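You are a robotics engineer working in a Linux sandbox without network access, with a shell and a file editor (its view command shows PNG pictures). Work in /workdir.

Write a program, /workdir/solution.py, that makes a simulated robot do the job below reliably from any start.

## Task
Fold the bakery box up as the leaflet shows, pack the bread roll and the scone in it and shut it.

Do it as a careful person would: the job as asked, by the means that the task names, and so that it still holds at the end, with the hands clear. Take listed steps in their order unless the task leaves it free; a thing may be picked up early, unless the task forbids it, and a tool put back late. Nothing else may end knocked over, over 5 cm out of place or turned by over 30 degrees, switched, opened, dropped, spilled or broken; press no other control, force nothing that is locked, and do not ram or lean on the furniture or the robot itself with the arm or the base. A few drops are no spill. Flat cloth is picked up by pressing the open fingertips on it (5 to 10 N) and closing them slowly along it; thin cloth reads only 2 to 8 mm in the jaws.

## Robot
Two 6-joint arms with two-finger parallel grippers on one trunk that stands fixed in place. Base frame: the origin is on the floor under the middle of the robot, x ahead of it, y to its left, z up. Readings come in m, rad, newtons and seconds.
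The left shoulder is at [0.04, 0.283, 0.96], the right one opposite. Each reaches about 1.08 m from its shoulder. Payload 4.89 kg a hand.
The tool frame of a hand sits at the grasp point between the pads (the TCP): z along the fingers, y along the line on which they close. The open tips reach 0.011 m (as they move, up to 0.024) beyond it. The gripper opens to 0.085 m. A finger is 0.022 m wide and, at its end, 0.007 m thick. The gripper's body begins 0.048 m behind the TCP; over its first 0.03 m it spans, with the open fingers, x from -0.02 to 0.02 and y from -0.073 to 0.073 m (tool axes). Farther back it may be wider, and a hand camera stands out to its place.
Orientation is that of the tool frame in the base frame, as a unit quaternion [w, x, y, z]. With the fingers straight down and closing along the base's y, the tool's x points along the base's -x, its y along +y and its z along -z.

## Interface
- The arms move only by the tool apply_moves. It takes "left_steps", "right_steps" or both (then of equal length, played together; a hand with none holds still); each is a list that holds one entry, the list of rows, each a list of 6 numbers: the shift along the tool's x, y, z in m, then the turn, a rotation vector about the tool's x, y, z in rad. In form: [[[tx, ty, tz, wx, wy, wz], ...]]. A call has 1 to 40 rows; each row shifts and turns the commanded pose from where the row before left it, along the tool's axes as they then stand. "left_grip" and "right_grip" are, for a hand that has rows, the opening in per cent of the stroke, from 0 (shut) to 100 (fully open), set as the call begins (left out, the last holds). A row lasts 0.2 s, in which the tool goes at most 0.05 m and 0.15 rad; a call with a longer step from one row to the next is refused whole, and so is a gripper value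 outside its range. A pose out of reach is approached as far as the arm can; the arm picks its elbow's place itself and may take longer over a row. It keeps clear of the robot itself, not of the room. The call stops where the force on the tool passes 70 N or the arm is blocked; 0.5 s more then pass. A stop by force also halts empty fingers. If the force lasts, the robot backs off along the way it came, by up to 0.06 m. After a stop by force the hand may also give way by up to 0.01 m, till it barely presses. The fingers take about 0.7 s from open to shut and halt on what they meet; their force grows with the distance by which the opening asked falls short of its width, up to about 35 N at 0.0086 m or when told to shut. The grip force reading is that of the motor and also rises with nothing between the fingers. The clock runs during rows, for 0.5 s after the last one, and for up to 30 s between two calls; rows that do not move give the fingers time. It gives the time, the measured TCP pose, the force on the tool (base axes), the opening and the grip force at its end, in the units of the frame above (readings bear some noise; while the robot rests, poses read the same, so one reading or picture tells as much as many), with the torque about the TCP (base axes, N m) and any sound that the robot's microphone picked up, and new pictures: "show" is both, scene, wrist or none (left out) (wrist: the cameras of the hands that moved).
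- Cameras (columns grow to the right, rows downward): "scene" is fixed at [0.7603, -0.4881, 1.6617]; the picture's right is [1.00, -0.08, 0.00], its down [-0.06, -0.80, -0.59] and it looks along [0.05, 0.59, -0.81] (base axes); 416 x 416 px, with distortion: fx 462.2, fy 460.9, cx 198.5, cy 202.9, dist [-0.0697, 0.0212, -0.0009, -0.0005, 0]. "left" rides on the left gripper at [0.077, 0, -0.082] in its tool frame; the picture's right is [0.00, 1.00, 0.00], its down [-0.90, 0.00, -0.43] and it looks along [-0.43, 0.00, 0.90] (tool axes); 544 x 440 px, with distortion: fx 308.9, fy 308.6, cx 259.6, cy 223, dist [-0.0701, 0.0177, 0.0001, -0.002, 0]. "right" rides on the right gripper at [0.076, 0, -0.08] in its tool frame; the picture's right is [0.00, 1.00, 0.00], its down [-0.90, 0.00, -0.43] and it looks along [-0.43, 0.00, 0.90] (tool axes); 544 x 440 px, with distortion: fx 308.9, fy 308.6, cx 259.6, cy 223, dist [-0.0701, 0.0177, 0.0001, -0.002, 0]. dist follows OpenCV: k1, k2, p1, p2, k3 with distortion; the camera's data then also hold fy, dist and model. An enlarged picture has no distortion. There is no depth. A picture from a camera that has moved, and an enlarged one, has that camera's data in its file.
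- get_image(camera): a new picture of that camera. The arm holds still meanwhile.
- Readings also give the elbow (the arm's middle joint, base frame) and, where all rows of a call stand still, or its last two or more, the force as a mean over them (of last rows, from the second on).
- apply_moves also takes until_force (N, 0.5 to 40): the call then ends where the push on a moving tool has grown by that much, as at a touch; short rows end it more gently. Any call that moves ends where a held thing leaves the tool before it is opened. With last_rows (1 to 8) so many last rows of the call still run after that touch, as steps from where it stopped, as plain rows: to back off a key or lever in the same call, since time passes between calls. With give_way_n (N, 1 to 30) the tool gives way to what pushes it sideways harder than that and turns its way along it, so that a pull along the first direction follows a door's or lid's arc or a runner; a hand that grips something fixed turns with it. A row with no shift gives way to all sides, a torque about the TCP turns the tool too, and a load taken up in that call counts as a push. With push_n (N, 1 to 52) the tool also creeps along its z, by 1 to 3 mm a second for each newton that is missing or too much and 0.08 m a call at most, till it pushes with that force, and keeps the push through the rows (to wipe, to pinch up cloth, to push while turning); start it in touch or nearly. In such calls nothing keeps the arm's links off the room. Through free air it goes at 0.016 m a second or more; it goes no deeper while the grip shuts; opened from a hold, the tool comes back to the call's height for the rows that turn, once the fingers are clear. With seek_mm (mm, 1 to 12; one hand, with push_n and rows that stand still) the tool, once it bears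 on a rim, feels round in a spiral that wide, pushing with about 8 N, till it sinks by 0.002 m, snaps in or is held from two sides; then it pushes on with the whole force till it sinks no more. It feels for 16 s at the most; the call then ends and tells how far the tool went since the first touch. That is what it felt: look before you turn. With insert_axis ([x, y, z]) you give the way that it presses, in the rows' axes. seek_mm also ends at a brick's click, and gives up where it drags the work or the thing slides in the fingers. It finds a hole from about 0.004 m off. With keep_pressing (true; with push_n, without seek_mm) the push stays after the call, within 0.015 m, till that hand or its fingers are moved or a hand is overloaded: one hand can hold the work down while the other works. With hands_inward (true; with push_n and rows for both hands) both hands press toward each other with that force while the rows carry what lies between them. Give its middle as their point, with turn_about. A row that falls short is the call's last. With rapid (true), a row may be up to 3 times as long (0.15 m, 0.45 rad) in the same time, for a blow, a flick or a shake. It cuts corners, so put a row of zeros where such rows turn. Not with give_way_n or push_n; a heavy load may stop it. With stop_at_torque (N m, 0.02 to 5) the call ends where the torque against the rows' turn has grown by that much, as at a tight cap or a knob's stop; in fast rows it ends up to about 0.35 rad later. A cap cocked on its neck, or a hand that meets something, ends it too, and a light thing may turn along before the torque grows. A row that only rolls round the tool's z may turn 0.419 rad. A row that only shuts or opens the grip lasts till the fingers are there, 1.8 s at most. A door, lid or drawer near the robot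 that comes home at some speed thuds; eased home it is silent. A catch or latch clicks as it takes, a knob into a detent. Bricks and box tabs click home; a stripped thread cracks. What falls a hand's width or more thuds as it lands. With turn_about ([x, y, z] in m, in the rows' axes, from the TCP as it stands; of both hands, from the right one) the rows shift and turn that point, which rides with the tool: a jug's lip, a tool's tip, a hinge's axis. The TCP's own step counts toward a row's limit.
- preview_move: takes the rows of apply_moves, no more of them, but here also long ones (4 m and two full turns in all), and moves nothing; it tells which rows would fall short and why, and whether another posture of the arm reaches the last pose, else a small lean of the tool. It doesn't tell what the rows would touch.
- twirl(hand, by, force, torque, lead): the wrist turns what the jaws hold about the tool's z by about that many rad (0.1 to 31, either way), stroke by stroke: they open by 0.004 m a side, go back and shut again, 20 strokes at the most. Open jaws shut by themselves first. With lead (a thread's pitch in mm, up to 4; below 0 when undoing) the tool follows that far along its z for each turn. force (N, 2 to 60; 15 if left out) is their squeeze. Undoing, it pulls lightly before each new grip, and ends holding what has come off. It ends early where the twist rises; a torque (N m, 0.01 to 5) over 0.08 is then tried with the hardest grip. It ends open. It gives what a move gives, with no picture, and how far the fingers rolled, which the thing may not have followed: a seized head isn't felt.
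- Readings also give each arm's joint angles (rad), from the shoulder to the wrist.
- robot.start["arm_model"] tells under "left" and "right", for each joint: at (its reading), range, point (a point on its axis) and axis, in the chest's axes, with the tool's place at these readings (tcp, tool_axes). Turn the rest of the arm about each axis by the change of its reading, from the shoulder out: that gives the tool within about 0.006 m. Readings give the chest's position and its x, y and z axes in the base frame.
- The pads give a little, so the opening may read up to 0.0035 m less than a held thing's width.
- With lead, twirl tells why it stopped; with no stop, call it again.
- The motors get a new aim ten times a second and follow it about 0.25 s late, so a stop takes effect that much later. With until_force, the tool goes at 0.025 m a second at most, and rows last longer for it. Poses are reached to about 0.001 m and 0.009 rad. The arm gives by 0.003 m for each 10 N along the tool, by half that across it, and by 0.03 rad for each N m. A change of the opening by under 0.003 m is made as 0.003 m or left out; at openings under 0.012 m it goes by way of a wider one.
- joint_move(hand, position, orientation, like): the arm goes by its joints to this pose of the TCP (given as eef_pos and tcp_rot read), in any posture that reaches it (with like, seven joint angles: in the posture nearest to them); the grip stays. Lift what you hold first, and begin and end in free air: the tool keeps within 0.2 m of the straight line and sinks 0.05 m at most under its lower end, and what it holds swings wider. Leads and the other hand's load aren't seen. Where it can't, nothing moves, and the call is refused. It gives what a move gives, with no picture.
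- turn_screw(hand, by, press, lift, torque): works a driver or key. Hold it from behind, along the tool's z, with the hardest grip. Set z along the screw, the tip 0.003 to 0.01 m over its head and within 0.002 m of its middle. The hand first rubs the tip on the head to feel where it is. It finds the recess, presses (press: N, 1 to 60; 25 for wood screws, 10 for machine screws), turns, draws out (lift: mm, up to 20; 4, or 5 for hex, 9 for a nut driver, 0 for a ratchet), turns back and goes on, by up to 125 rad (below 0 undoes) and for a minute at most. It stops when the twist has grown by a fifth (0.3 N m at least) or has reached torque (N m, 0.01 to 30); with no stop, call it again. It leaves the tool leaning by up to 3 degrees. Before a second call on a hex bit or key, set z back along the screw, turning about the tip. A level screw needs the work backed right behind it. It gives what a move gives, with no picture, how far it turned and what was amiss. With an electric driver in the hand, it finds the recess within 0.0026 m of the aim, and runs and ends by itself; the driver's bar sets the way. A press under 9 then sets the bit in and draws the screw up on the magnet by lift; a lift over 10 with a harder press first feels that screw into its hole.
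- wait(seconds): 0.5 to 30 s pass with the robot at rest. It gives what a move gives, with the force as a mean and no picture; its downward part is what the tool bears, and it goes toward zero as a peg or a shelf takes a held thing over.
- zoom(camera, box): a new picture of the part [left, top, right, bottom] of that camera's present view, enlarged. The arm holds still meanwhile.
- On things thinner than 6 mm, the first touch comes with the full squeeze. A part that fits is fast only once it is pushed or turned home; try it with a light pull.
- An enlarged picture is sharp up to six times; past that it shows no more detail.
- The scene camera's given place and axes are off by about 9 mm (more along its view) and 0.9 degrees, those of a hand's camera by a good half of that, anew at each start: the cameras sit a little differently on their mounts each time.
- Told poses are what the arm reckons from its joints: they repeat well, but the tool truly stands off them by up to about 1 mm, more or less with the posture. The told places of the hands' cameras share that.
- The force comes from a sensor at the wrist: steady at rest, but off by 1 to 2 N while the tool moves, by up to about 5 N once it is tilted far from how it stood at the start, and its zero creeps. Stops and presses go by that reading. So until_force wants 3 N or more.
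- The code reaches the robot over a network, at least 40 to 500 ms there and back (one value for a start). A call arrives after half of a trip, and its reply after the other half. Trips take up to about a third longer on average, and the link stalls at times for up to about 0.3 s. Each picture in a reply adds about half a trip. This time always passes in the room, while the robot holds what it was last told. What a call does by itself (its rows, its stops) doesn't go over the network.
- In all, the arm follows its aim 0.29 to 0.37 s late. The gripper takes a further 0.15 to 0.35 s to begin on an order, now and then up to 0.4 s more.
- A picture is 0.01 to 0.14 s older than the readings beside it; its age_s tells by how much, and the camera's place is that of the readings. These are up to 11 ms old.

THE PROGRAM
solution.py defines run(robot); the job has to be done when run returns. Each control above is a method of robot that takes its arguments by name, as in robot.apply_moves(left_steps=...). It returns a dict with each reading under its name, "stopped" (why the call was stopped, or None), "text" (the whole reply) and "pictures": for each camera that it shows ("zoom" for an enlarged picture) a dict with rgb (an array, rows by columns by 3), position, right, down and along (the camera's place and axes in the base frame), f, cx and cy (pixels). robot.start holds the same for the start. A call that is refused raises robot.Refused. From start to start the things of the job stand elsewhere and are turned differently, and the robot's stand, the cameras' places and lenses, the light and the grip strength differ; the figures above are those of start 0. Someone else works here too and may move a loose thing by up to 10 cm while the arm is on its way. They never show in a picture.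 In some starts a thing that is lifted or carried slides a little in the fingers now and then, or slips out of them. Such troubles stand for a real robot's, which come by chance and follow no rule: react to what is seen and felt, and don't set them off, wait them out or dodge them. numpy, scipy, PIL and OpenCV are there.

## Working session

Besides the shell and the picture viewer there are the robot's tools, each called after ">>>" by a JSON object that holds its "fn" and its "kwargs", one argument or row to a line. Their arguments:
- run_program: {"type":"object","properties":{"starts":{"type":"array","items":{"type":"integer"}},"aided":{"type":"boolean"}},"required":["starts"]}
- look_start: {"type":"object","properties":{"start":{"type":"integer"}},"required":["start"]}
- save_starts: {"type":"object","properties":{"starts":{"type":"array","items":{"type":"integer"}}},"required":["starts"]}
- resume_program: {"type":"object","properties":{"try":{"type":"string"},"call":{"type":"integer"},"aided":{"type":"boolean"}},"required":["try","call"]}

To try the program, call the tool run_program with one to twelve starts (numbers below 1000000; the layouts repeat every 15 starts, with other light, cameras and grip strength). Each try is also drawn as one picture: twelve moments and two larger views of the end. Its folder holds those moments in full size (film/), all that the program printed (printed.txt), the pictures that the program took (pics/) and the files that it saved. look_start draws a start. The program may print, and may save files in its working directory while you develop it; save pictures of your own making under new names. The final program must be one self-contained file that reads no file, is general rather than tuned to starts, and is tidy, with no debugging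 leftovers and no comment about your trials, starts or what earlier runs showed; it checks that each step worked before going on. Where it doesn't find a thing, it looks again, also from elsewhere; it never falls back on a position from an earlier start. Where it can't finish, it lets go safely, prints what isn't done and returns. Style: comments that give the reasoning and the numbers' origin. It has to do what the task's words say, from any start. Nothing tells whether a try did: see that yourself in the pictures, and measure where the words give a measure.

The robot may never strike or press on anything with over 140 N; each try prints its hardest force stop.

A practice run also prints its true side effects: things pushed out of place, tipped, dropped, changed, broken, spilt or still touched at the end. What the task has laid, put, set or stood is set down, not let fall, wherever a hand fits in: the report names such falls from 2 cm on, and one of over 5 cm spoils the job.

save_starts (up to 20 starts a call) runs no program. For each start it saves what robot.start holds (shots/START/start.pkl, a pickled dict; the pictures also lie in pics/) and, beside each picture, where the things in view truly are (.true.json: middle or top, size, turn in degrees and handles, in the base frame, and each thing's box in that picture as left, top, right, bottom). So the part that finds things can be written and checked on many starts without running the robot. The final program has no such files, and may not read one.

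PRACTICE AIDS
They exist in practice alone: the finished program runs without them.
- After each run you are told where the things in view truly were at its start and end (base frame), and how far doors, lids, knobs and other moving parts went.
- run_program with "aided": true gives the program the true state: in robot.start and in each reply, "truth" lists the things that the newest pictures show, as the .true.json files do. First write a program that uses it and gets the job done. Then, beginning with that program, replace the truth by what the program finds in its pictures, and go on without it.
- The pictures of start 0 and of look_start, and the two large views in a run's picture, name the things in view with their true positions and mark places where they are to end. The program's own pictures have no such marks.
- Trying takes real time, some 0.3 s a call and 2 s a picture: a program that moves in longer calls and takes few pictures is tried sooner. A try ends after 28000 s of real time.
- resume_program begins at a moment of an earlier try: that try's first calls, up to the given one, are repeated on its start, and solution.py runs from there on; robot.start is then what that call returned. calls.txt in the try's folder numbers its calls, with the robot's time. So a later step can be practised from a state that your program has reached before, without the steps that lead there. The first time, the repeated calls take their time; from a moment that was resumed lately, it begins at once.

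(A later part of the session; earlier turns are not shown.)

```bash
cd /workdir && wc -l src/*.py dev/*.py && cat mk.sh
```

```text
   182 src/a_geometry.py
   181 src/b_robot.py
   313 src/c_vision.py
   205 src/d_poses.py
   718 src/e_job.py
    10 src/f_run.py
     1 dev/cfg.py
   124 dev/chk.py
    36 dev/e1.py
    18 dev/e2.py
    25 dev/e3.py
    19 dev/e4.py
    16 dev/e5.py
    25 dev/e6.py
    21 dev/e7.py
    60 dev/geo.py
    92 dev/hooks.py
   141 dev/lib.py
    25 dev/main.py
    45 dev/mock.py
    78 dev/mock2.py
   172 dev/ops.py
    32 dev/over.py
   125 dev/rt.py
    39 dev/sitescan.py
    26 dev/tv.py
  2729 total
#!/bin/bash
# ./mk.sh        -> development build (with hooks);  ./mk.sh final -> the plain program
cd /workdir
if [ "$1" = final ]; then cat src/[a-f]_*.py > solution.py; else
cat src/[a-e]_*.py > solution.py
J=$(cat src/[a-d]_*.py | wc -l); H=$(wc -l < solution.py)
echo "JOB_LINE, HOOK_LINE = $J, $H" >> solution.py
sed -e '/^exec(open(.\/workdir\/dev\/cfg.py/{r dev/cfg.py
d}' -e '/^exec(open(.\/workdir\/dev\/over.py/{r dev/over.py
d}' dev/hooks.py >> solution.py; fi
python3 -c "import solution" && echo built
```

```bash
cd /workdir && cat src/a_geometry.py src/b_robot.py
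```

```text
"""Fold the bakery box, pack the bread roll and the scone in it and shut it.

Lengths are in mm and angles in degrees. The box frame has its origin on the
table under the middle of the box's floor, X to the box's right, Y toward the
lid and Z up. A hand is LEFT or RIGHT, which is also the sign of X on its side,
so that one routine serves both sides.

Flat card can't be pinched off a table, so the blank is drawn to the table's
front edge, where a finger gets under it. A crease keeps only about 0.6 of the
angle at which it is held, so each panel is bent well past square and held
there for some seconds before the next one is started.
"""
from collections import Counter
from functools import partial

import cv2
import numpy as np
from scipy.optimize import least_squares
from scipy.spatial.distance import cdist
from scipy.spatial.transform import Rotation

LEFT, RIGHT = -1, 1
NAME = {LEFT: 'left', RIGHT: 'right'}
DEG = np.pi / 180
X, Y, Z = np.eye(3)


class Trouble(Exception):
    """The job can't go on; the text says why."""


# ---------------------------------------------------------------- rigid motions

def unit(v):
    return np.asarray(v, float) / np.linalg.norm(v)


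def pose(p=(0, 0, 0), R=np.eye(3)):
    T = np.eye(4)
    T[:3, :3], T[:3, 3] = R, p
    return T


def rot(axis, angle):
    return cv2.Rodrigues(unit(axis) * angle * DEG)[0]


def hinge(point, axis, angle):
    R = rot(axis, angle)
    return pose(point - R @ point, R)


def flat_pose(x, y, z, yaw):
    return pose((x, y, z), rot(Z, yaw))


def yaw_of(T):
    return np.arctan2(T[1, 0], T[0, 0]) / DEG


def inv(T):
    return pose(-T[:3, :3].T @ T[:3, 3], T[:3, :3].T)


def carry(T, points):
    return np.asarray(points, float) @ T[:3, :3].T + T[:3, 3]


def shift(T, x=0, y=0, z=0):
    return pose((x, y, z)) @ T


def back_off(T, distance):
    """The tool pose T, drawn back along its fingers."""
    return T @ pose((0, 0, -distance))


def axes(z, x):
    """The rotation with this z axis and its x axis as near to x as may be."""
    z = unit(z)
    x = unit(x - z * np.dot(x, z))
    return np.stack([x, np.cross(z, x), z], 1)


def turn_between(A, B):
    return Rotation.from_matrix(A[:3, :3].T @ B[:3, :3]).as_rotvec()


def blend(A, B, t):
    return pose(A[:3, 3] * (1 - t) + B[:3, 3] * t, A[:3, :3] @ cv2.Rodrigues(turn_between(A, B) * t)[0])


def gap(A, B):
    """Distance and angle between two poses."""
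    return np.linalg.norm(A[:3, 3] - B[:3, 3]), np.linalg.norm(turn_between(A, B)) / DEG


# -------------------------------------------------------------------- the blank

CARD = 1.5      # thickness of the card
WALL = 54       # height of the walls
LID_Y = 105.1   # crease between back wall and lid, on the flat blank
FLAP_Y = 204.9  # crease between lid and tuck flap
INNER_X = 139.5  # crease where a side's inner wall begins


def blank_panels():
    """Name -> (parent, point on the crease, its direction, outline), traced
    from a picture of the flat blank. Parents come before their children; the
    panels that exist on both sides are named (kind, side)."""
    def whole(half):
        return half + [(-x, y) for x, y in half[::-1]]

    panels = {
        'floor': (None, None, None, whole([(80.7, -51), (80.7, 51)])),
        'front': ('floor', -51 * Y, -X, whole([(0.1, -94), (7.8, -97.2), (11, -105), (78.4, -105), (78.4, -51)])),
        'back': ('floor', 51 * Y, X, whole([(78.4, 51), (78.4, LID_Y)])),
        'lid': ('back', LID_Y * Y, X, whole([(72.6, LID_Y), (72.6, FLAP_Y)])),
        'flap': ('lid', FLAP_Y * Y, X, whole([(68, FLAP_Y), (68, 232.7), (65.5, 242.7), (58, 250), (48, 252.7)]))}
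    ear = [(78.4, 53.3), (121, 53.3), (125, 57), (125, 87.7), (100, 102), (78.4, 103.3)]
    for side in (LEFT, RIGHT):
        for kind, parent, outline in (
                ('front ear', 'front', [(x, -y) for x, y in ear]),
                ('back ear', 'back', ear),
                ('outer', 'floor', [(80.7, -52), (134.7, -52), (134.7, 52), (80.7, 52)]),
                ('top', ('outer', side), [(134.7, -49), (INNER_X, -49), (INNER_X, 49), (134.7, 49)]),
                ('inner', ('top', side), [(INNER_X, -48.7), (191.3, -45.8), (191.3, 45.8), (INNER_X, 48.7)]),
                ('wing', 'lid', [(72.6, 106.5), (81, 108.6), (88, 112), (95.7, 118), (106, 129.7), (118, 148.5),
                                 (118, 183.3), (72.6, 199)])):
            panels[kind, side] = (parent, side * outline[0][0] * X, -side * Y, [(side * x, y) for x, y in outline])
    return panels


PANELS = blank_panels()
OUTLINE = {name: np.c_[panel[3], np.zeros(len(panel[3]))] for name, panel in PANELS.items()}


def folded(angles):
    """Where each panel's flat coordinates lie in the box frame (z = 0 is the
    middle of the card, the outer face is below), for these crease angles."""
    place = {'floor': pose(CARD / 2 * Z)}
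    for name, (parent, point, axis, _) in PANELS.items():
        if parent:
            place[name] = place[parent] @ hinge(point, axis, angles.get(name, 0))
    return place


def side_angles(side, outer, roll):
    """A side wall stood up by `outer`, its inner wall rolled over by `roll`."""
    return {('outer', side): outer, ('top', side): roll / 2, ('inner', side): roll / 2}


# ------------------------------------------------------------------ the fingers

def tip_length(opening):
    """How far the tips reach beyond the TCP; the fingers swing on an arc."""
    return np.interp(opening, [0, 17, 34, 51, 68, 85], [24.2, 24.6, 23.4, 21, 17.2, 11.1])


def tip(point, R, opening=0, at=(0, 0, 0)):
    """Tool pose that puts the spot `at` of the fingertips' plane on `point`."""
    return pose(point - R @ (at + tip_length(opening) * Z), R)


def lean(side, body, camera=-Y):
    """Tool axes with the gripper's body lying toward `body` from the tips and
    its camera toward `camera`; both are given for the right side."""
    mirror = np.array([side, 1, 1])
    return axes(-mirror * body, mirror * camera)


def touch(panel, spot, R, opening=0, fingers=(-1, 1), clear=0):
    """Tool pose whose fingertip meets the outer face of a panel, over the flat
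    point `spot`. A tip is 22 x 7 mm and thickens to 13 mm from 6 mm up."""
    corners = np.array([(a * x, f * (opening / 2 + y), z) for f in fingers for a in (-1, 1)
                        for x, y, z in ((11, 0, 0), (11, 7, 0), (7, 13, -6))])
    middle = np.mean(fingers) * (opening / 2 + 3.5) * Y
    depth = ((corners - middle) @ R.T @ panel[:3, 2]).max()
    return tip(carry(panel, [*spot, -CARD / 2 - depth - clear]), R, opening, middle)


DOWN = lean(RIGHT, Z)  # fingers down, closing along X, camera on the side away from the lid


# --------------------------------------------------------------------- the arms

class Arm:
    """Kinematics of one arm, to judge poses before they are asked for."""
    JOINTS = [0, 1, 3, 4, 5, 6]  # the readings' third joint is fixed

    def __init__(self, start, hand):
        model, chest = start['arm_model'][NAME[hand]], np.array(start['chest position'])
        self.home, self.range = (np.array(model[key])[self.JOINTS] for key in ('at', 'range'))
        self.points = (np.array(model['point'])[self.JOINTS] + chest) * 1000
        self.axes = np.array([unit(axis) for axis in np.array(model['axis'])[self.JOINTS]])
        self.tool = pose((model['tcp'] + chest) * 1000, axes(model['tool_axes'][2], np.array(model['tool_axes'][0])))

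    def forward(self, q):
        """The tool's pose, and the joints' places and axes, at the angles q."""
        M, points, directions = np.eye(4), [], []
        for point, axis, angle in zip(self.points, self.axes, q - self.home):
            M = M @ hinge(point, axis, angle / DEG)
            points.append(carry(M, point))
            directions.append(M[:3, :3] @ axis)
        return M @ self.tool, np.array(points), np.array(directions)

    def solve(self, T):
        """Joint angles for a tool pose in the arm's starting posture, and what
        is missed (mm, with a turn counted at a lever of 300 mm)."""
        q = self.home.copy()
        for _ in range(40):
            now, points, directions = self.forward(q)
            miss = np.r_[T[:3, 3] - now[:3, 3], 300 * now[:3, :3] @ turn_between(now, T)]
            if np.linalg.norm(miss) < 0.2:
                break
            J = np.r_[np.cross(directions, now[:3, 3] - points).T, 300 * directions.T]
            step = J.T @ np.linalg.solve(J @ J.T + 100 * np.eye(6), miss)
            q += step * min(1, 0.5 / np.abs(step).max())
            q[:5] = np.clip(q[:5], *self.range[:5].T)
            q[5] = (q[5] + np.pi) % (2 * np.pi) - np.pi
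        return q, np.linalg.norm(miss)

    def strain(self, T, walls=()):
        """0 for a comfortable pose, about 1 for one on the verge of failing:
        the elbow nearly straight or folded, the wrist near its end or its
        singular posture, or the forearm near the trunk or a wall."""
        q, miss = self.solve(T)
        if miss > 1:
            return 10
        points = self.forward(q)[1][2:]
        # The robot keeps its wrists about 70 mm from the part of its trunk at x < 160, z < 780.
        trunk = np.hypot(np.maximum(points[:, 0] - 160, 0), np.maximum(points[:, 2] - 780, 0)).min()
        # The links and their housings reach 45 mm from the joints.
        room = min((offset - (points @ normal).max() - 45 for normal, offset in walls), default=np.inf)
        # At an elbow bend of 159 degrees the wrist meets the shoulder.
        over = [(40 - q[2] / DEG) / 25, (q[2] / DEG - 149) / 9, (abs(q[5]) / DEG - 155) / 18,
                (0.55 - abs(np.sin(q[4]))) / 0.3, (110 - trunk) / 45, (60 - room) / 45]
        return np.sum(np.maximum(over, 0) ** 2)


class Hands:
    """Moves the hands through poses given in `frame` (the box's pose in the
    base frame) and keeps track of what they were last told."""

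    def __init__(self, robot):
        self.robot = robot
        self.reading = robot.start
        self.arm = {hand: Arm(robot.start, hand) for hand in NAME}
        self.frame = np.eye(4)
        self.told = {hand: self.measured(hand) for hand in NAME}
        self.clicks = 0

    def note(self, reply):
        if 'left_eef_pos' in reply:
            self.reading = reply
        self.clicks += 'click' in str(reply.get('heard'))
        return reply

    def measured(self, hand):
        w, x, y, z = self.reading[NAME[hand] + '_tcp_rot']
        return pose(np.array(self.reading[NAME[hand] + '_eef_pos']) * 1000,
                    Rotation.from_quat([x, y, z, w]).as_matrix())

    def at(self, hand):
        return inv(self.frame) @ self.measured(hand)

    def aim(self, hand):
        return inv(self.frame) @ self.told[hand]

    def force(self, hand):
        key = NAME[hand] + '_mean force'
        return self.frame[:3, :3].T @ self.reading.get(key, self.reading[NAME[hand] + '_contact_force'])

    def opening(self, hand):
        return self.reading[NAME[hand] + '_gripper_width'] * 1000

    def squeeze(self, hand):
        return self.reading[NAME[hand] + '_finger_force']

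    def wait(self, seconds):
        self.note(self.robot.wait(seconds=seconds))

    def rows(self, paths, step, turn):
        """The hands' paths, cut into rows of at most `step` and `turn` that
        pass the waypoints together."""
        rows = {hand: [self.told[hand]] for hand in paths}
        for i in range(max(map(len, paths.values()))):
            legs = {hand: (rows[hand][-1], path[min(i, len(path) - 1)]) for hand, path in paths.items()}
            count = int(max(np.max(np.divide(gap(*leg), (step, turn))) for leg in legs.values()) + 0.999) or 1
            for hand, leg in legs.items():
                rows[hand] += [blend(*leg, (k + 1) / count) for k in range(count)]
        return {hand: poses[1:] for hand, poses in rows.items()}

    def together(self, paths, step=40, turn=7.5, grips=None, rest=0, until=None, carrying=False):
        """Play {hand: poses}, then stand still for `rest` rows. Returns False
        where the move ends early, at a touch of `until` N or because what is
        being carried is lost."""
        paths = {hand: [self.frame @ T for T in path] for hand, path in paths.items()}
        rows = {hand: poses + poses[-1:] * rest for hand, poses in self.rows(paths, step, turn).items()}
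        hitches = 0
        while any(rows.values()):
            call = {'until_force': until} if until else {}
            for hand, poses in rows.items():
                steps = [inv(A) @ B for A, B in zip([self.told[hand]] + poses, poses[:40])]
                call[NAME[hand] + '_steps'] = [[[*map(float, S[:3, 3] / 1000), *map(float, turn_between(np.eye(4), S))]
                                                for S in steps]]
                if grips and hand in grips:
                    call[NAME[hand] + '_grip'] = float(np.clip(grips[hand] / 0.85, 0, 100))
                self.told[hand] = poses[:40][-1]
            stopped = self.note(self.robot.apply_moves(**call))['stopped']
            if not stopped:
                rows = {hand: poses[40:] for hand, poses in rows.items()}
                continue
            # A stop sets both hands' aims to where they stand.
            meant, self.told = self.told, {hand: self.measured(hand) for hand in NAME}
            let_go = 'left the tool' in stopped
            if (let_go and carrying) or (until and 'as much as was asked' in stopped):
                return False
            hitches += 1
            if not let_go or hitches > 3:
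                raise Trouble(stopped)
            # Card that leaves the fingertips stops the call as well. That is meant to
            # happen, so go on from there, with the other hand pressing as before.
            done = int(stopped.split('row ')[1].split()[0]) - 1
            rows = self.rows({hand: rows[hand][done:] if hand in rows else [meant[hand]] for hand in NAME},
                             step + 1, turn + 0.5)
        for hand in paths:
            distance, angle = gap(self.measured(hand), self.told[hand])
            if distance > 3 + np.linalg.norm(self.force(hand)) / 2 or angle > 10:
                self.told[hand] = self.measured(hand)  # an arm that falls short takes its aim with it
            if distance > 25 or angle > 10:
                raise Trouble(f'the {NAME[hand]} hand falls {distance:.0f} mm short of a pose')
        return True

    def go(self, hand, *path, grip=None, **how):
        return self.together({hand: path}, grips=None if grip is None else {hand: grip}, **how)

    def grip(self, hand, opening, **how):
        return self.go(hand, self.aim(hand), grip=opening, rest=5, **how)

    def rise(self, hand, height):
        if self.aim(hand)[2, 3] < height - 1:
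            self.go(hand, shift(self.aim(hand), z=height - self.aim(hand)[2, 3]))

    def travel(self, hand, goal, **how):
        """Straight through free air. The tool turns as it would if the joints
        went evenly, so that the wrist never has to pass its end."""
        arm, start = self.arm[hand], self.aim(hand)
        q0 = np.array(self.reading[NAME[hand] + '_joint angles'])[Arm.JOINTS]
        q1, miss = arm.solve(self.frame @ goal)
        if miss > 1:
            raise Trouble(f'a pose is out of the {NAME[hand]} arm\'s reach')
        count = int(np.abs(q1 - q0)[3:].max() / 0.5) + 1
        path = [pose(blend(start, goal, t)[:3, 3], self.frame[:3, :3].T @ arm.forward(q0 + (q1 - q0) * t)[0][:3, :3])
                for t in np.arange(1, count) / count]
        return self.go(hand, *path, goal, **how)

    def reach(self, hand, goal, height, **how):
        """Up to `height`, across and down to the goal."""
        self.rise(hand, height)
        self.travel(hand, shift(goal, z=max(0, height - goal[2, 3])), **how)
        if goal[2, 3] < height:
            self.go(hand, goal)
```

```bash
cd /workdir && cat src/c_vision.py
```

```text
# ----------------------------------------------------------------------- seeing

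CAMERA = pose((77, 0, -82), axes((-0.43, 0, 0.9), Y))  # a hand's camera in its tool frame, as specified


def eye(target, distance, heading, slant):
    """Tool pose whose camera sees `target` from `distance`, along a line that is
    `slant` off the vertical toward `heading`. The fingers hide the lower third
    of the picture, so the target is put 8 degrees above its middle."""
    sight = rot(Z, heading) @ rot(Y, -slant) @ -Z
    return pose(target - distance * sight, rot(Z, heading) @ rot(Y, -slant - 8) @ axes(-Z, Y)) @ inv(CAMERA)


class View:
    """A picture from a hand's camera. Colours are taken as logs of ratios, so
    that the light's strength drops out and its cast only shifts them. In
    `warm` (red/blue) card and floor lie about 0.45 below the table's wood; in
    `red` (red/green) a baked crust lies above everything else."""

    def __init__(self, picture, opening, mount):
        self.told = pose(np.array(picture['position']) * 1000, axes(picture['along'], np.array(picture['right'])))
        self.mount = mount
        self.K = np.array([[picture['f'], 0, picture['cx']], [0, picture['fy'], picture['cy']], [0, 0, 1]])
        self.dist = np.array(picture['dist'], float)
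        r, g, b = cv2.split(np.log(cv2.GaussianBlur(picture['rgb'].astype(np.float32), (0, 0), 0.7) + 4))
        self.warm, self.red, self.light = r - b, r - g, (r + g + b) / 3
        self.tone = cv2.merge([self.light, self.warm])
        fingers, end = np.zeros(r.shape, np.uint8), tip_length(opening)
        for side in (-1, 1):
            inner, outer = side * opening / 2, side * (opening / 2 + 13)
            for part in ([(x, y, z) for x in (-11, 11) for y in (inner, outer) for z in (end, end - 40)],
                         [(x, y, end - z) for x in (-20, 20) for y, z in ((inner, 38), (outer, 34), (inner / 2, 62),
                                                                          (side * 70, 48), (side * 70, 62))]):
                corners = self.pixels(carry(inv(CAMERA @ mount), part))
                cv2.fillConvexPoly(fingers, cv2.convexHull(corners.astype(np.int32)), 1)
        fingers[-10:] = 1  # the palm
        # The mount's error shifts the fingers by up to 25 pixels, but they are far darker than the rest.
        away = cv2.distanceTransform(1 - fingers, cv2.DIST_L2, 3)
        dark = (away < 28) & (self.light < np.percentile(self.light, 75) - 0.9)
        self.seen = cv2.erode(np.float32((away > 5) & ~dark), np.ones((7, 7)), borderValue=0)
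        warm = self.warm[(self.seen > 0) & (self.light > 3.5)]
        self.wood = np.median(warm[warm > np.percentile(warm, 93) - 0.2])

    @property
    def camera(self):
        return self.told @ self.mount

    def pixels(self, points):
        """Pixels of points given in the camera's frame."""
        x, y = np.moveaxis(np.clip(points[..., :2] / np.maximum(points[..., 2:], 1), -1.6, 1.6), -1, 0)
        k1, k2, p1, p2, k3 = self.dist
        r2 = x * x + y * y
        gain = 1 + r2 * (k1 + r2 * (k2 + r2 * k3))
        x, y = x * gain + 2 * p1 * x * y + p2 * (r2 + 2 * x * x), y * gain + p1 * (r2 + 2 * y * y) + 2 * p2 * x * y
        return np.stack([self.K[0, 0] * x + self.K[0, 2], self.K[1, 1] * y + self.K[1, 2]], -1)

    def project(self, points):
        return self.pixels(carry(inv(self.camera), points))

    def on_level(self, points, z):
        """Where points appear to lie on the level z."""
        origin = self.camera[:3, 3]
        return origin + (points - origin) * (z - origin[2]) / (points[..., 2:] - origin[2])

    def is_card(self):
        """+1 where it's paler than wood, -1 on wood, 0 where nothing is seen."""
        return np.clip((self.wood - 0.22 - self.warm) / 0.1, -1, 1) * self.seen


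def sample(image, pixels):
    values = cv2.remap(image, np.float32(pixels).reshape(len(pixels), -1, 2), None, cv2.INTER_LINEAR)
    return values.reshape(pixels.shape[:-1] + image.shape[2:])


def level_grid(centre, half, cell):
    """Points of a level square, as rows of rising y and columns of rising x."""
    steps = np.arange(-round(half / cell), round(half / cell) + 1) * cell
    x, y = np.meshgrid(steps, steps)
    return np.stack([x, y, 0 * x], -1) + centre


def search_card(views, angles, guess, reach, turns):
    """Coarse search, within `reach` of the pose `guess` and for these turns of
    it, for card just inside the box's silhouette and wood just outside it.
    Returns a score (1 for a whole silhouette) and the pose."""
    cell, half = 4, 320
    centre, place = guess[:3, 3], folded(angles)
    maps = [sample(view.is_card(), view.project(level_grid(centre, half + reach, cell))) for view in views]
    best = (-1, guess)
    for turn in turns:
        box, score = guess @ pose(R=rot(Z, turn)), 0
        for view, seen in zip(views, maps):
            mask = np.zeros((2 * half // cell + 1,) * 2, np.float32)
            for name, outline in OUTLINE.items():
                corners = view.on_level(carry(box @ place[name], outline), centre[2]) - centre
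                cv2.fillPoly(mask, [np.int32((corners[:, :2] + half) / cell * 8)], 1, shift=3)
            band = mask - cv2.GaussianBlur(mask, (0, 0), 12 / cell)
            score = score + cv2.matchTemplate(seen, band / np.abs(band).sum(), cv2.TM_CCORR) / len(views)
        _, peak, _, at = cv2.minMaxLoc(score)
        if peak > best[0]:
            best = (peak, shift(box, *(np.array(at) - round(reach / cell)) * cell))
    return best


def rim_points(spacing=5):
    """Per panel: points along its outline, the outline's direction there, and
    whether they lie on the crease that it hangs by."""
    points = {}
    for name, outline in OUTLINE.items():
        rows = []
        for a, b in zip(outline, np.roll(outline, -1, 0)):
            count = int(np.linalg.norm(b - a) / spacing)
            rows += [(a + (b - a) * (k + 0.5) / count, unit(b - a)) for k in range(count)]
        spots, along = np.array(rows).transpose(1, 0, 2)
        parent, point, axis, _ = PANELS[name]
        on_crease = np.linalg.norm(np.cross(spots - point, axis), axis=1) < 0.1 if parent else np.zeros(len(spots), bool)
        points[name] = spots, along, on_crease
    return points


RIM = rim_points()


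def rim(box, angles, ahead=0):
    place = folded(angles)
    return np.concatenate([carry(box @ place[name], spots + ahead * along) for name, (spots, along, _) in RIM.items()])


def panel_map():
    """The flat blank as a picture of panel numbers, a pixel to the mm, with its origin at (260, 260)."""
    numbers = np.zeros((520, 520), np.uint8)
    for number, outline in enumerate(OUTLINE.values(), 1):
        cv2.fillPoly(numbers, [np.int32((outline[:, :2] + 260) * 8)], number, shift=3)
    return numbers


PANEL_MAP = panel_map()


def contour(view, box, angles):
    """The rim points at which the view has card in front of something farther
    off, or a sharp crease: their numbers, their pixels, the edge's normals in
    the picture, and their weights, which add up to the length drawn."""
    points, ahead, origin = rim(box, angles), rim(box, angles, 1), view.camera[:3, 3]
    across = np.cross(points - origin, ahead - points)
    across *= 2.5 / np.linalg.norm(across, axis=1, keepdims=True)
    rays = np.stack([points, points - across, points + across]) - origin
    first = np.full(rays.shape[:2], np.inf)
    for number, place in enumerate(folded(angles).values(), 1):
        flat = inv(box @ place)
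        start, ways = carry(flat, origin), rays @ flat[:3, :3].T
        shares = np.clip(-start[2] / (ways[..., 2] + 1e-9), 0, 9)
        x, y = np.moveaxis(np.int32(np.clip(start[:2] + shares[..., None] * ways[..., :2] + 260.5, 0, 519)), -1, 0)
        first = np.where((PANEL_MAP[y, x] == number) & (shares > 0), np.minimum(first, shares), first)
    beyond = (first - 1) * np.linalg.norm(rays[0], axis=1)
    pixels = view.project(points)
    normals = (view.project(ahead) - pixels)[:, ::-1] * (1, -1)
    length = np.linalg.norm(normals, axis=1)
    crease = np.concatenate([on_crease & (angles.get(name, 0) > 35) for name, (_, _, on_crease) in RIM.items()])
    # An edge that points at the camera says nothing.
    index = np.flatnonzero((beyond[0] > -3) & (crease | (beyond[1:].max(0) > 10)) & (length > 0.25 * length.mean())
                           & (sample(view.seen, pixels) > 0.99))
    pixels = pixels[index]
    weights = 1 / np.exp(-cdist(pixels, pixels, 'sqeuclidean') / 24).sum(1)
    return index, pixels, normals[index] / length[index, None], weights


def contrast(view, pixels, normals, offsets):
    """The change of lightness and warmth between successive offsets along the normals."""
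    probes = pixels[..., None, :] + np.asarray(offsets)[:, None] * normals[:, None]
    return np.linalg.norm(np.diff(sample(view.tone, probes), axis=-2), axis=-1)


def evidence(view, pixels, normals, weights):
    """Points for the contour where the picture has an edge (0.1 is grain, 0.25 a
    clear edge), less points where it has none."""
    strength = np.clip((contrast(view, pixels, normals, (-2, 0, 2)).sum(-1) - 0.1) / 0.15, 0, 1)
    return ((strength - 0.4) * sample(view.seen, pixels)) @ weights


def find_steps(view, pixels, normals, span):
    """Along each normal, how far off the edge lies, and whether there is one."""
    offsets = np.arange(-span - 2, span + 2.1, 0.5)
    change = contrast(view, pixels, normals, offsets)
    offsets = offsets[1:] - 0.25
    change *= sample(view.seen, pixels[:, None] + offsets[:, None] * normals[:, None]) > 0.99
    step = cv2.blur(change, (5, 1)) * 5
    best = (np.sqrt(step) * (1 - 0.3 * (offsets / span) ** 2) * (np.abs(offsets) < span)).argmax(1)
    weight = change ** 2 * (np.abs(offsets - offsets[best, None]) < 2.1) + 1e-12
    return weight @ offsets / weight.sum(1), step[np.arange(len(best)), best] > 0.13


WIDE_SPANS = (16, 9, 5, 3, 2)  # pixels searched round after round, from a start that may be 15 mm off


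def fit(views, model, scales, spans=WIDE_SPANS[2:]):
    """Adjust the parameters of `model`, which gives (box pose, crease angles)
    and may set the cameras' mounts, till the contour lies on the pictures'
    edges. The parameters start at 0 and are expected within about `scales`."""
    x = np.zeros(len(scales))
    for span in spans:
        matches = []
        for view in views:
            index, pixels, normals, _ = contour(view, *model(x))
            if len(index):
                offsets, found = find_steps(view, pixels, normals, span)
                matches.append((view, index[found], normals[found], (pixels + offsets[:, None] * normals)[found]))

        def misses(x):
            points = rim(*model(x))
            off = [((view.project(points[index]) - edge) * normals).sum(1) for view, index, normals, edge in matches]
            # Points that were matched with some other edge are to count little.
            return np.concatenate([x / scales] + [miss / (1 + (4 * miss / span) ** 2) ** 0.4 for miss in off])

        x = least_squares(misses, x, x_scale=scales, max_nfev=10).x
    return model(x)


def support(view, box, angles):
    index, *edges = contour(view, box, angles)
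    return evidence(view, *edges) if len(index) else 0


def read_box(view, box, angles, moved=()):
    """The box's pose and crease angles, from a view and what they are expected to
    be, and the share of the contour that the picture then bears out. The creases
    in `moved` may stand at any angle, the others within some degrees."""
    index, _, normals, weights = contour(view, box, angles)
    if len(index) < 20:
        return box, angles, 0
    points, moves = rim(np.eye(4), angles)[index], level_grid(0, 30, 3).reshape(-1, 1, 3)
    turned = [box @ pose(R=rot(Z, turn)) for turn in np.arange(-9, 9.1, 1.5)]
    scores = np.array([evidence(view, view.project(carry(T, points) + moves), normals, weights) for T in turned])
    turn, move = np.unravel_index(scores.argmax(), scores.shape)
    box, expected, angles = shift(turned[turn], *moves[move, 0]), angles, dict(angles)
    free = [name for name in PANELS if name in angles]
    for _ in range(2):
        for name in [name for name in free if name in moved]:
            angles[name] = max(np.r_[angles[name], -30:120:2.5], key=lambda angle: support(
                view, box, {**angles, name: angle}) - min(abs(angle - expected[name]), 30) / 15)
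        box, angles = fit([view], lambda x, box=box, angles=angles: (
            box @ flat_pose(x[0], x[1], 0, x[2]), {name: angles[name] + turn for name, turn in zip(free, x[3:])}),
            np.array([5, 5, 2] + [3] * len(free)))
    return box, angles, support(view, box, angles) / max(contour(view, box, angles)[3].sum(), 50) + 0.4


def find_edge(view, centre):
    """The table's edge that faces the robot, near `centre` on its top, as a
    pose with X along it to the right and Y into the table; None if too little
    of it shows. The camera has to be over the table, lest it see the apron."""
    grid = level_grid(centre, 450, 3)
    pixels = view.project(grid)
    seen = cv2.erode(sample(view.seen, pixels), np.ones((7, 7))) > 0.99
    slope = np.stack(np.gradient(cv2.GaussianBlur(-sample(view.is_card(), pixels), (0, 0), 1))[::-1], -1)
    steep = seen & (np.linalg.norm(slope, axis=2) > 0.2)
    points, slope = grid[steep][:, :2] - centre[:2], slope[steep]
    best = (0, 0, 0)
    for angle in np.arange(-75, 75):  # each step onto wood votes for the lines through it
        normal = rot(Z, angle)[:2, 0]
        votes, bounds = np.histogram(points @ normal, np.arange(-450, 60, 6), weights=slope @ normal)
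        best = max(best, (votes.max(), angle, bounds[votes.argmax()] + 3))
    edge = pose(centre, rot(Z, best[1] - 90)) @ pose(best[2] * Y)
    along = np.arange(-450, 450, 4.0)
    for span in (8, 3):
        line = carry(edge, along[:, None] * X)
        pixels = view.project(line)
        across = view.project(line + edge[:3, 1]) - pixels
        scale = np.linalg.norm(across, axis=1)
        offsets, found = find_steps(view, pixels, across / scale[:, None], span)
        if found.sum() < 30:
            return None
        offsets = (offsets / scale)[found]
        line_fit = least_squares(lambda p: p[0] + p[1] * along[found] / 300 - offsets, [0, 0], loss='cauchy')
        edge = edge @ flat_pose(0, line_fit.x[0], 0, line_fit.x[1] / 300 / DEG)
    return edge if np.sum(np.abs(line_fit.fun) < 1.5) >= 30 else None


def table_ends(views, edge):
    """How far the wood is seen to reach to the left and right along the edge."""
    along = np.arange(-1200, 1200, 10.0)
    strip = carry(edge, np.stack(np.broadcast_arrays(along[:, None], np.arange(20, 200, 10.0), 0), -1))
    wood = np.max([(sample(view.is_card(), view.project(strip)) < -0.5).mean(1) for view in views], 0)
    reached = np.r_[0, along[wood > 0.5]]
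    return reached.min(), reached.max()


def find_pastries(view, centre, reach):
    """The round patches of crust within `reach` of `centre`, best first, as they
    appear on that point's level. The pastries are 50 to 60 mm across, and about
    0.2 redder than what lies round them; the wood's grain makes 0.1 at the most."""
    cell = 2
    grid = level_grid(centre, reach + 44, cell)
    pixels = view.project(grid)
    red, seen = sample(view.red, pixels), sample(view.seen, pixels)
    radius = np.linalg.norm(level_grid(0, 44, cell), axis=2)

    def mean(inner, outer):
        ring = np.float32((radius >= inner) & (radius <= outer))
        share = cv2.filter2D(seen, -1, ring / ring.sum(), borderType=cv2.BORDER_CONSTANT)
        return cv2.filter2D(red * seen, -1, ring / ring.sum()) / np.maximum(share, 0.01), share

    (crust, crust_seen), (around, around_seen) = mean(0, 22), mean(31, 40)
    wood = np.median(view.red[view.is_card() < -0.5])
    score = (crust - around) * (crust > wood + 0.03) * (crust_seen > 0.9) * (around_seen > 0.5)
    score[np.linalg.norm(grid - centre, axis=2) > reach] = 0
    found = []
    while score.max() > 0.125:
        place = grid[np.unravel_index(score.argmax(), score.shape)]
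        found.append(place)
        score[np.linalg.norm(grid - place, axis=2) < 45] = 0
    return found
```

```bash
cd /workdir && cat src/d_poses.py
```

```text
# ------------------------------------------------------- where the fingers go
# The leans were chosen with the gripper's outline so that nothing but a
# fingertip meets the card. A negative height is a press: the arm gives by
# 1 mm for about 2.5 N.

OVERHANG = 22  # while the body is folded, the table's edge lies this far in front of the box's middle
UPRIGHT = {'front': 85, 'back': 83}  # where the walls come to rest after their first bend
EARS = [(kind, side) for kind in ('back ear', 'front ear') for side in NAME]
LID_UP = {'back': 90, 'lid': 0}      # the lid, while it is held

# A shut hand pushes a panel round. Per crease angle: the spot on the panel,
# where the gripper's body lies from there and where its camera does.
PUSHES = {
    'back': [(45, (45, 91), (0.71, 0.48, 0.5), (0, -0.7, 0.7)),
             (65, (45, 93), (0.71, 0.46, 0.52), (0, -0.9, 0.4)),
             (90, (45, 93), (0.68, 0.4, 0.6), -Y),
             (120, (45, 93), (0.62, 0.35, 0.7), -Y),
             (146, (45, 93), (0.66, 0.25, 0.7), -Y)],
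    'front': [(0, (40, -90), (0, -0.55, 0.83), X),
              (45, (40, -90), (0.05, -0.55, 0.83), X),
              (90, (45, -93), (0.25, -0.4, 0.88), X),
              (146, (48, -93), (0.45, -0.2, 0.87), X)],
    'front ear': [(0, (108, -66), (0.3, -0.28, 0.91), -Y),
                  (160, (108, -66), (0.35, -0.2, 0.91), -Y)],
    'back ear': [(0, (112, 67), (0.6, -0.15, 0.78), (1, -0.3, 0)),
                 (90, (110, 65), (0.56, -0.2, 0.8), -Y),
                 (160, (108, 65), (0.42, -0.3, 0.85), -Y)],
    'wing': [(0, (104, 163), (0.8, -0.1, 0.59), -Y),
             (90, (104, 163), (0.8, -0.25, 0.55), -Y),
             (165, (104, 163), (0.6, -0.6, 0.53), -Y)]}


def rocked(angle):
    """The blank, tipped forward over the table's edge."""
    return hinge(-OVERHANG * Y, X, angle)


def push(hand, kind, angle, others={}, rock=0, clear=0):
    """The shut fingers against a panel that stands at `angle`."""
    keys = np.array([np.hstack(key) for key in PUSHES[kind]])
    key = np.array([np.interp(angle + rock, keys[:, 0], column) for column in keys.T])
    name = kind if kind in PANELS else (kind, hand)
    panel = rocked(rock) @ folded({**others, name: angle})[name]
    return touch(panel, (hand * key[1], key[2]), lean(hand, key[3:6], key[6:9]), clear=clear)


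def beside_ear(hand, kind, walls, far):
    """The shut fingers 17 mm off an ear's outer face. Coming from `far` above,
    they keep 30 mm further out at the back, where the lid's wing stands."""
    return shift(push(hand, kind, 0, walls), *((hand * 30 * far, 20) if kind == 'back ear' else (0, -17)))


def tilted(hand, outward=0, forward=0, camera=-Y):
    """Tool axes that lean to the hand's own side and toward the front wall."""
    return lean(hand, (np.tan(outward * DEG), -np.tan(forward * DEG), 1), camera)


def clamp(hand, height, rock=0):
    """The tips on the floor, one each side of the table's edge, 62 mm apart:
    turning them about the edge rocks the blank."""
    return rocked(rock) @ tip((hand * 20, -10, CARD + height), tilted(hand, 20, camera=-X), 62, -11 * X)


def low_pin(hand, height):
    """The tips, 68 mm apart, holding the floor down from under the back wall's sweep."""
    return tip((0, -3, CARD + height), tilted(hand, 0, 45), 68, 11 * X)


def side_pin(hand, height):
    """The tips, 50 mm apart, holding the floor down beside the front wall's sweep."""
    return tip((hand * 42, 10, CARD + height), tilted(hand, 0, 10), 50, 11 * X)


def straddle(hand, height):
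    """The tips, 30 mm apart, holding the box down either side of a side crease."""
    return tip((hand * 78.3, -5, CARD + height), tilted(hand, 0, 5.7), 30, 11 * X)


def under_side(hand, angle, y, outward, forward):
    """The shut fingers under a side panel's front corner, which overhangs the
    table. It rides on their flank, 33 mm above the tips."""
    return tip((hand * (74.5 + 111.3 * np.cos(angle * DEG)), y, 111.3 * np.sin(angle * DEG) - 33),
               tilted(hand, outward, forward))


def beside_side(hand, y):
    """The shut fingers, nearly upright, just off that corner."""
    return tip((hand * 203, y, -30), tilted(hand, 20, 8))


def behind_side(hand, outer, roll, radius, outward, opening):
    """One fingertip against the inner wall, `radius` from its crease."""
    panel = folded(side_angles(hand, outer, roll))['inner', hand]
    return touch(panel, (hand * (INNER_X + radius), 0), tilted(hand, outward), opening, fingers=(hand,))


def around_side(hand, roll, outward):
    """Pose and opening with one pad on the rolled-over inner wall, 41 mm from
    its crease, and the other 1 mm off the outer wall."""
    spot = carry(folded(side_angles(hand, 90, roll))['inner', hand], (hand * (INNER_X + 41), 0, -CARD / 2))
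    opening = (82.45 - hand * spot[0]) / np.cos(outward * DEG)
    return tip(spot, tilted(hand, outward), opening, hand * opening / 2 * Y), opening


def cupping(hand, x, z):
    """The open jaws round a side that has sprung back half way, by the outer fingertip."""
    return tip((hand * x, 0, z), tilted(hand, 40), 85, -hand * 42.5 * Y)


def on_top(hand, height):
    """The shut fingers on the middle of a side wall's top."""
    return tip((hand * 78, 0, CARD + WALL + height), DOWN)


# The roll is a dome, which slides out of the jaws unless they take it by its foot.
GRIP_HEIGHT = 5
SET_HEIGHT = 13  # with the tips this high, the knuckles just clear the walls
OVER_WALL = 85   # and this high, a pastry passes 20 mm over them
# Places in the box, with the jaws' turn, that keep a pastry off the wings and the flap.
SPOTS = [(-28, 14, 0), (31, -4, 22), (-31, -4, -22), (31, 16, -22), (-31, 16, 22)]


def holding(place, height, turn, forward=0, opening=52):
    """The jaws astride a pastry at `place`, with the tips' lowest corners at
    `height`. A leaning hand goes further over, to bring those corners to the middle."""
    R, low = rot(Z, turn) @ tilted(RIGHT, 0, forward), 11 * np.sin(forward * DEG)
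    return tip((*place[:2] - low * R[:2, 0], height + low), R, opening)


def tips_height(T):
    """The `height` of such a pose."""
    return carry(T, tip_length(52) * Z)[2] - 11 * abs(T[2, 0])


def inside(place):
    return abs(place[0]) < 65 and abs(place[1]) < 42


def astride_lid(hand, height, y, outward):
    """The fingers either side of the upright lid, `height` above its crease."""
    return tip((hand * (25 + outward / 5), 51 + y, CARD / 2 + WALL + height + outward / 12),
               tilted(hand, outward, camera=X))


def astride_flap(hand, lid, flap):
    """The fingers, 6 mm apart, either side of the flap, from its far end."""
    panel = folded({**LID_UP, 'lid': lid, 'flap': flap})['flap']
    return tip(carry(panel, (hand * 25, FLAP_Y + 16, 0)), axes(-panel[:3, 1], hand * X), 6)


def on_rim(hand, height):
    """The tips, 50 mm apart, on a side wall's top. Leaning out by 28 degrees
    keeps the gripper out of the flap's way."""
    return tip((hand * 76.5, -10, 58 + height), tilted(hand, 28, camera=X), 50, -11 * X)


TUCK_OPENING = 30


def tucking(hand, forward):
    """Axes of the hand that shuts the lid, and the sign of its front finger."""
    R = tilted(hand, 0, forward, X)
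    return R, -np.sign(R[1, 1])


def wiping(hand, y, z):
    R, front = tucking(hand, 0)
    return tip((hand * 20, y, z), R, TUCK_OPENING, front * (TUCK_OPENING / 2 + 3.5) * Y)


def on_flap(hand, lid, flap, radius, forward):
    """The front finger on the flap's outer face, `radius` from its crease."""
    R, front = tucking(hand, forward)
    panel = folded({**LID_UP, 'lid': lid, 'flap': flap})['flap']
    return touch(panel, (hand * 20, FLAP_Y + radius), R, TUCK_OPENING, fingers=(front,))


def on_lid(hand, lid, forward):
    """The back finger on the lid, 25 mm from the flap's crease."""
    R, front = tucking(hand, forward)
    spot = carry(folded({**LID_UP, 'lid': lid})['lid'], (hand * 20, FLAP_Y - 25, -CARD / 2))
    return tip(spot, R, TUCK_OPENING, -front * TUCK_OPENING / 2 * Y)


def body_reach(lead):
    """The poses that ask most of the arms while the body is folded."""
    poses = [(-lead, shift(push(-lead, 'back', 0, rock=45, clear=20), -lead * 90)), (lead, clamp(lead, -5, 45)),
             (lead, shift(push(lead, 'front', 0), 0, -32, -28))]
    for hand in NAME:
        poses += [(hand, shift(beside_ear(hand, kind, UPRIGHT, True), z=60)) for kind in ('back ear', 'front ear')]
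        poses += [(hand, beside_side(hand, -52)), (hand, under_side(hand, 0, -44, 30, 8))]
    return poses + [(-lead, shift(push(-lead, 'front', 62), -lead * 20, -30, 50))]


def lid_reach(packer, lead):
    """The same while one hand packs the box and the hand `lead` shuts it."""
    poses = [(-lead, astride_lid(-lead, 155, 35, 25)), (lead, astride_lid(lead, 155, 35, 0)),
             (lead, astride_flap(lead, -30, 112)), (lead, wiping(lead, 102, 200)),
             (packer, holding(SPOTS[0], 200, 0))]
    for hand in NAME:
        poses += [(hand, shift(push(hand, 'wing', 0, LID_UP, clear=14), hand * 40)),
                  (hand, back_off(push(hand, 'wing', 70, LID_UP), 70))]
    return poses
```

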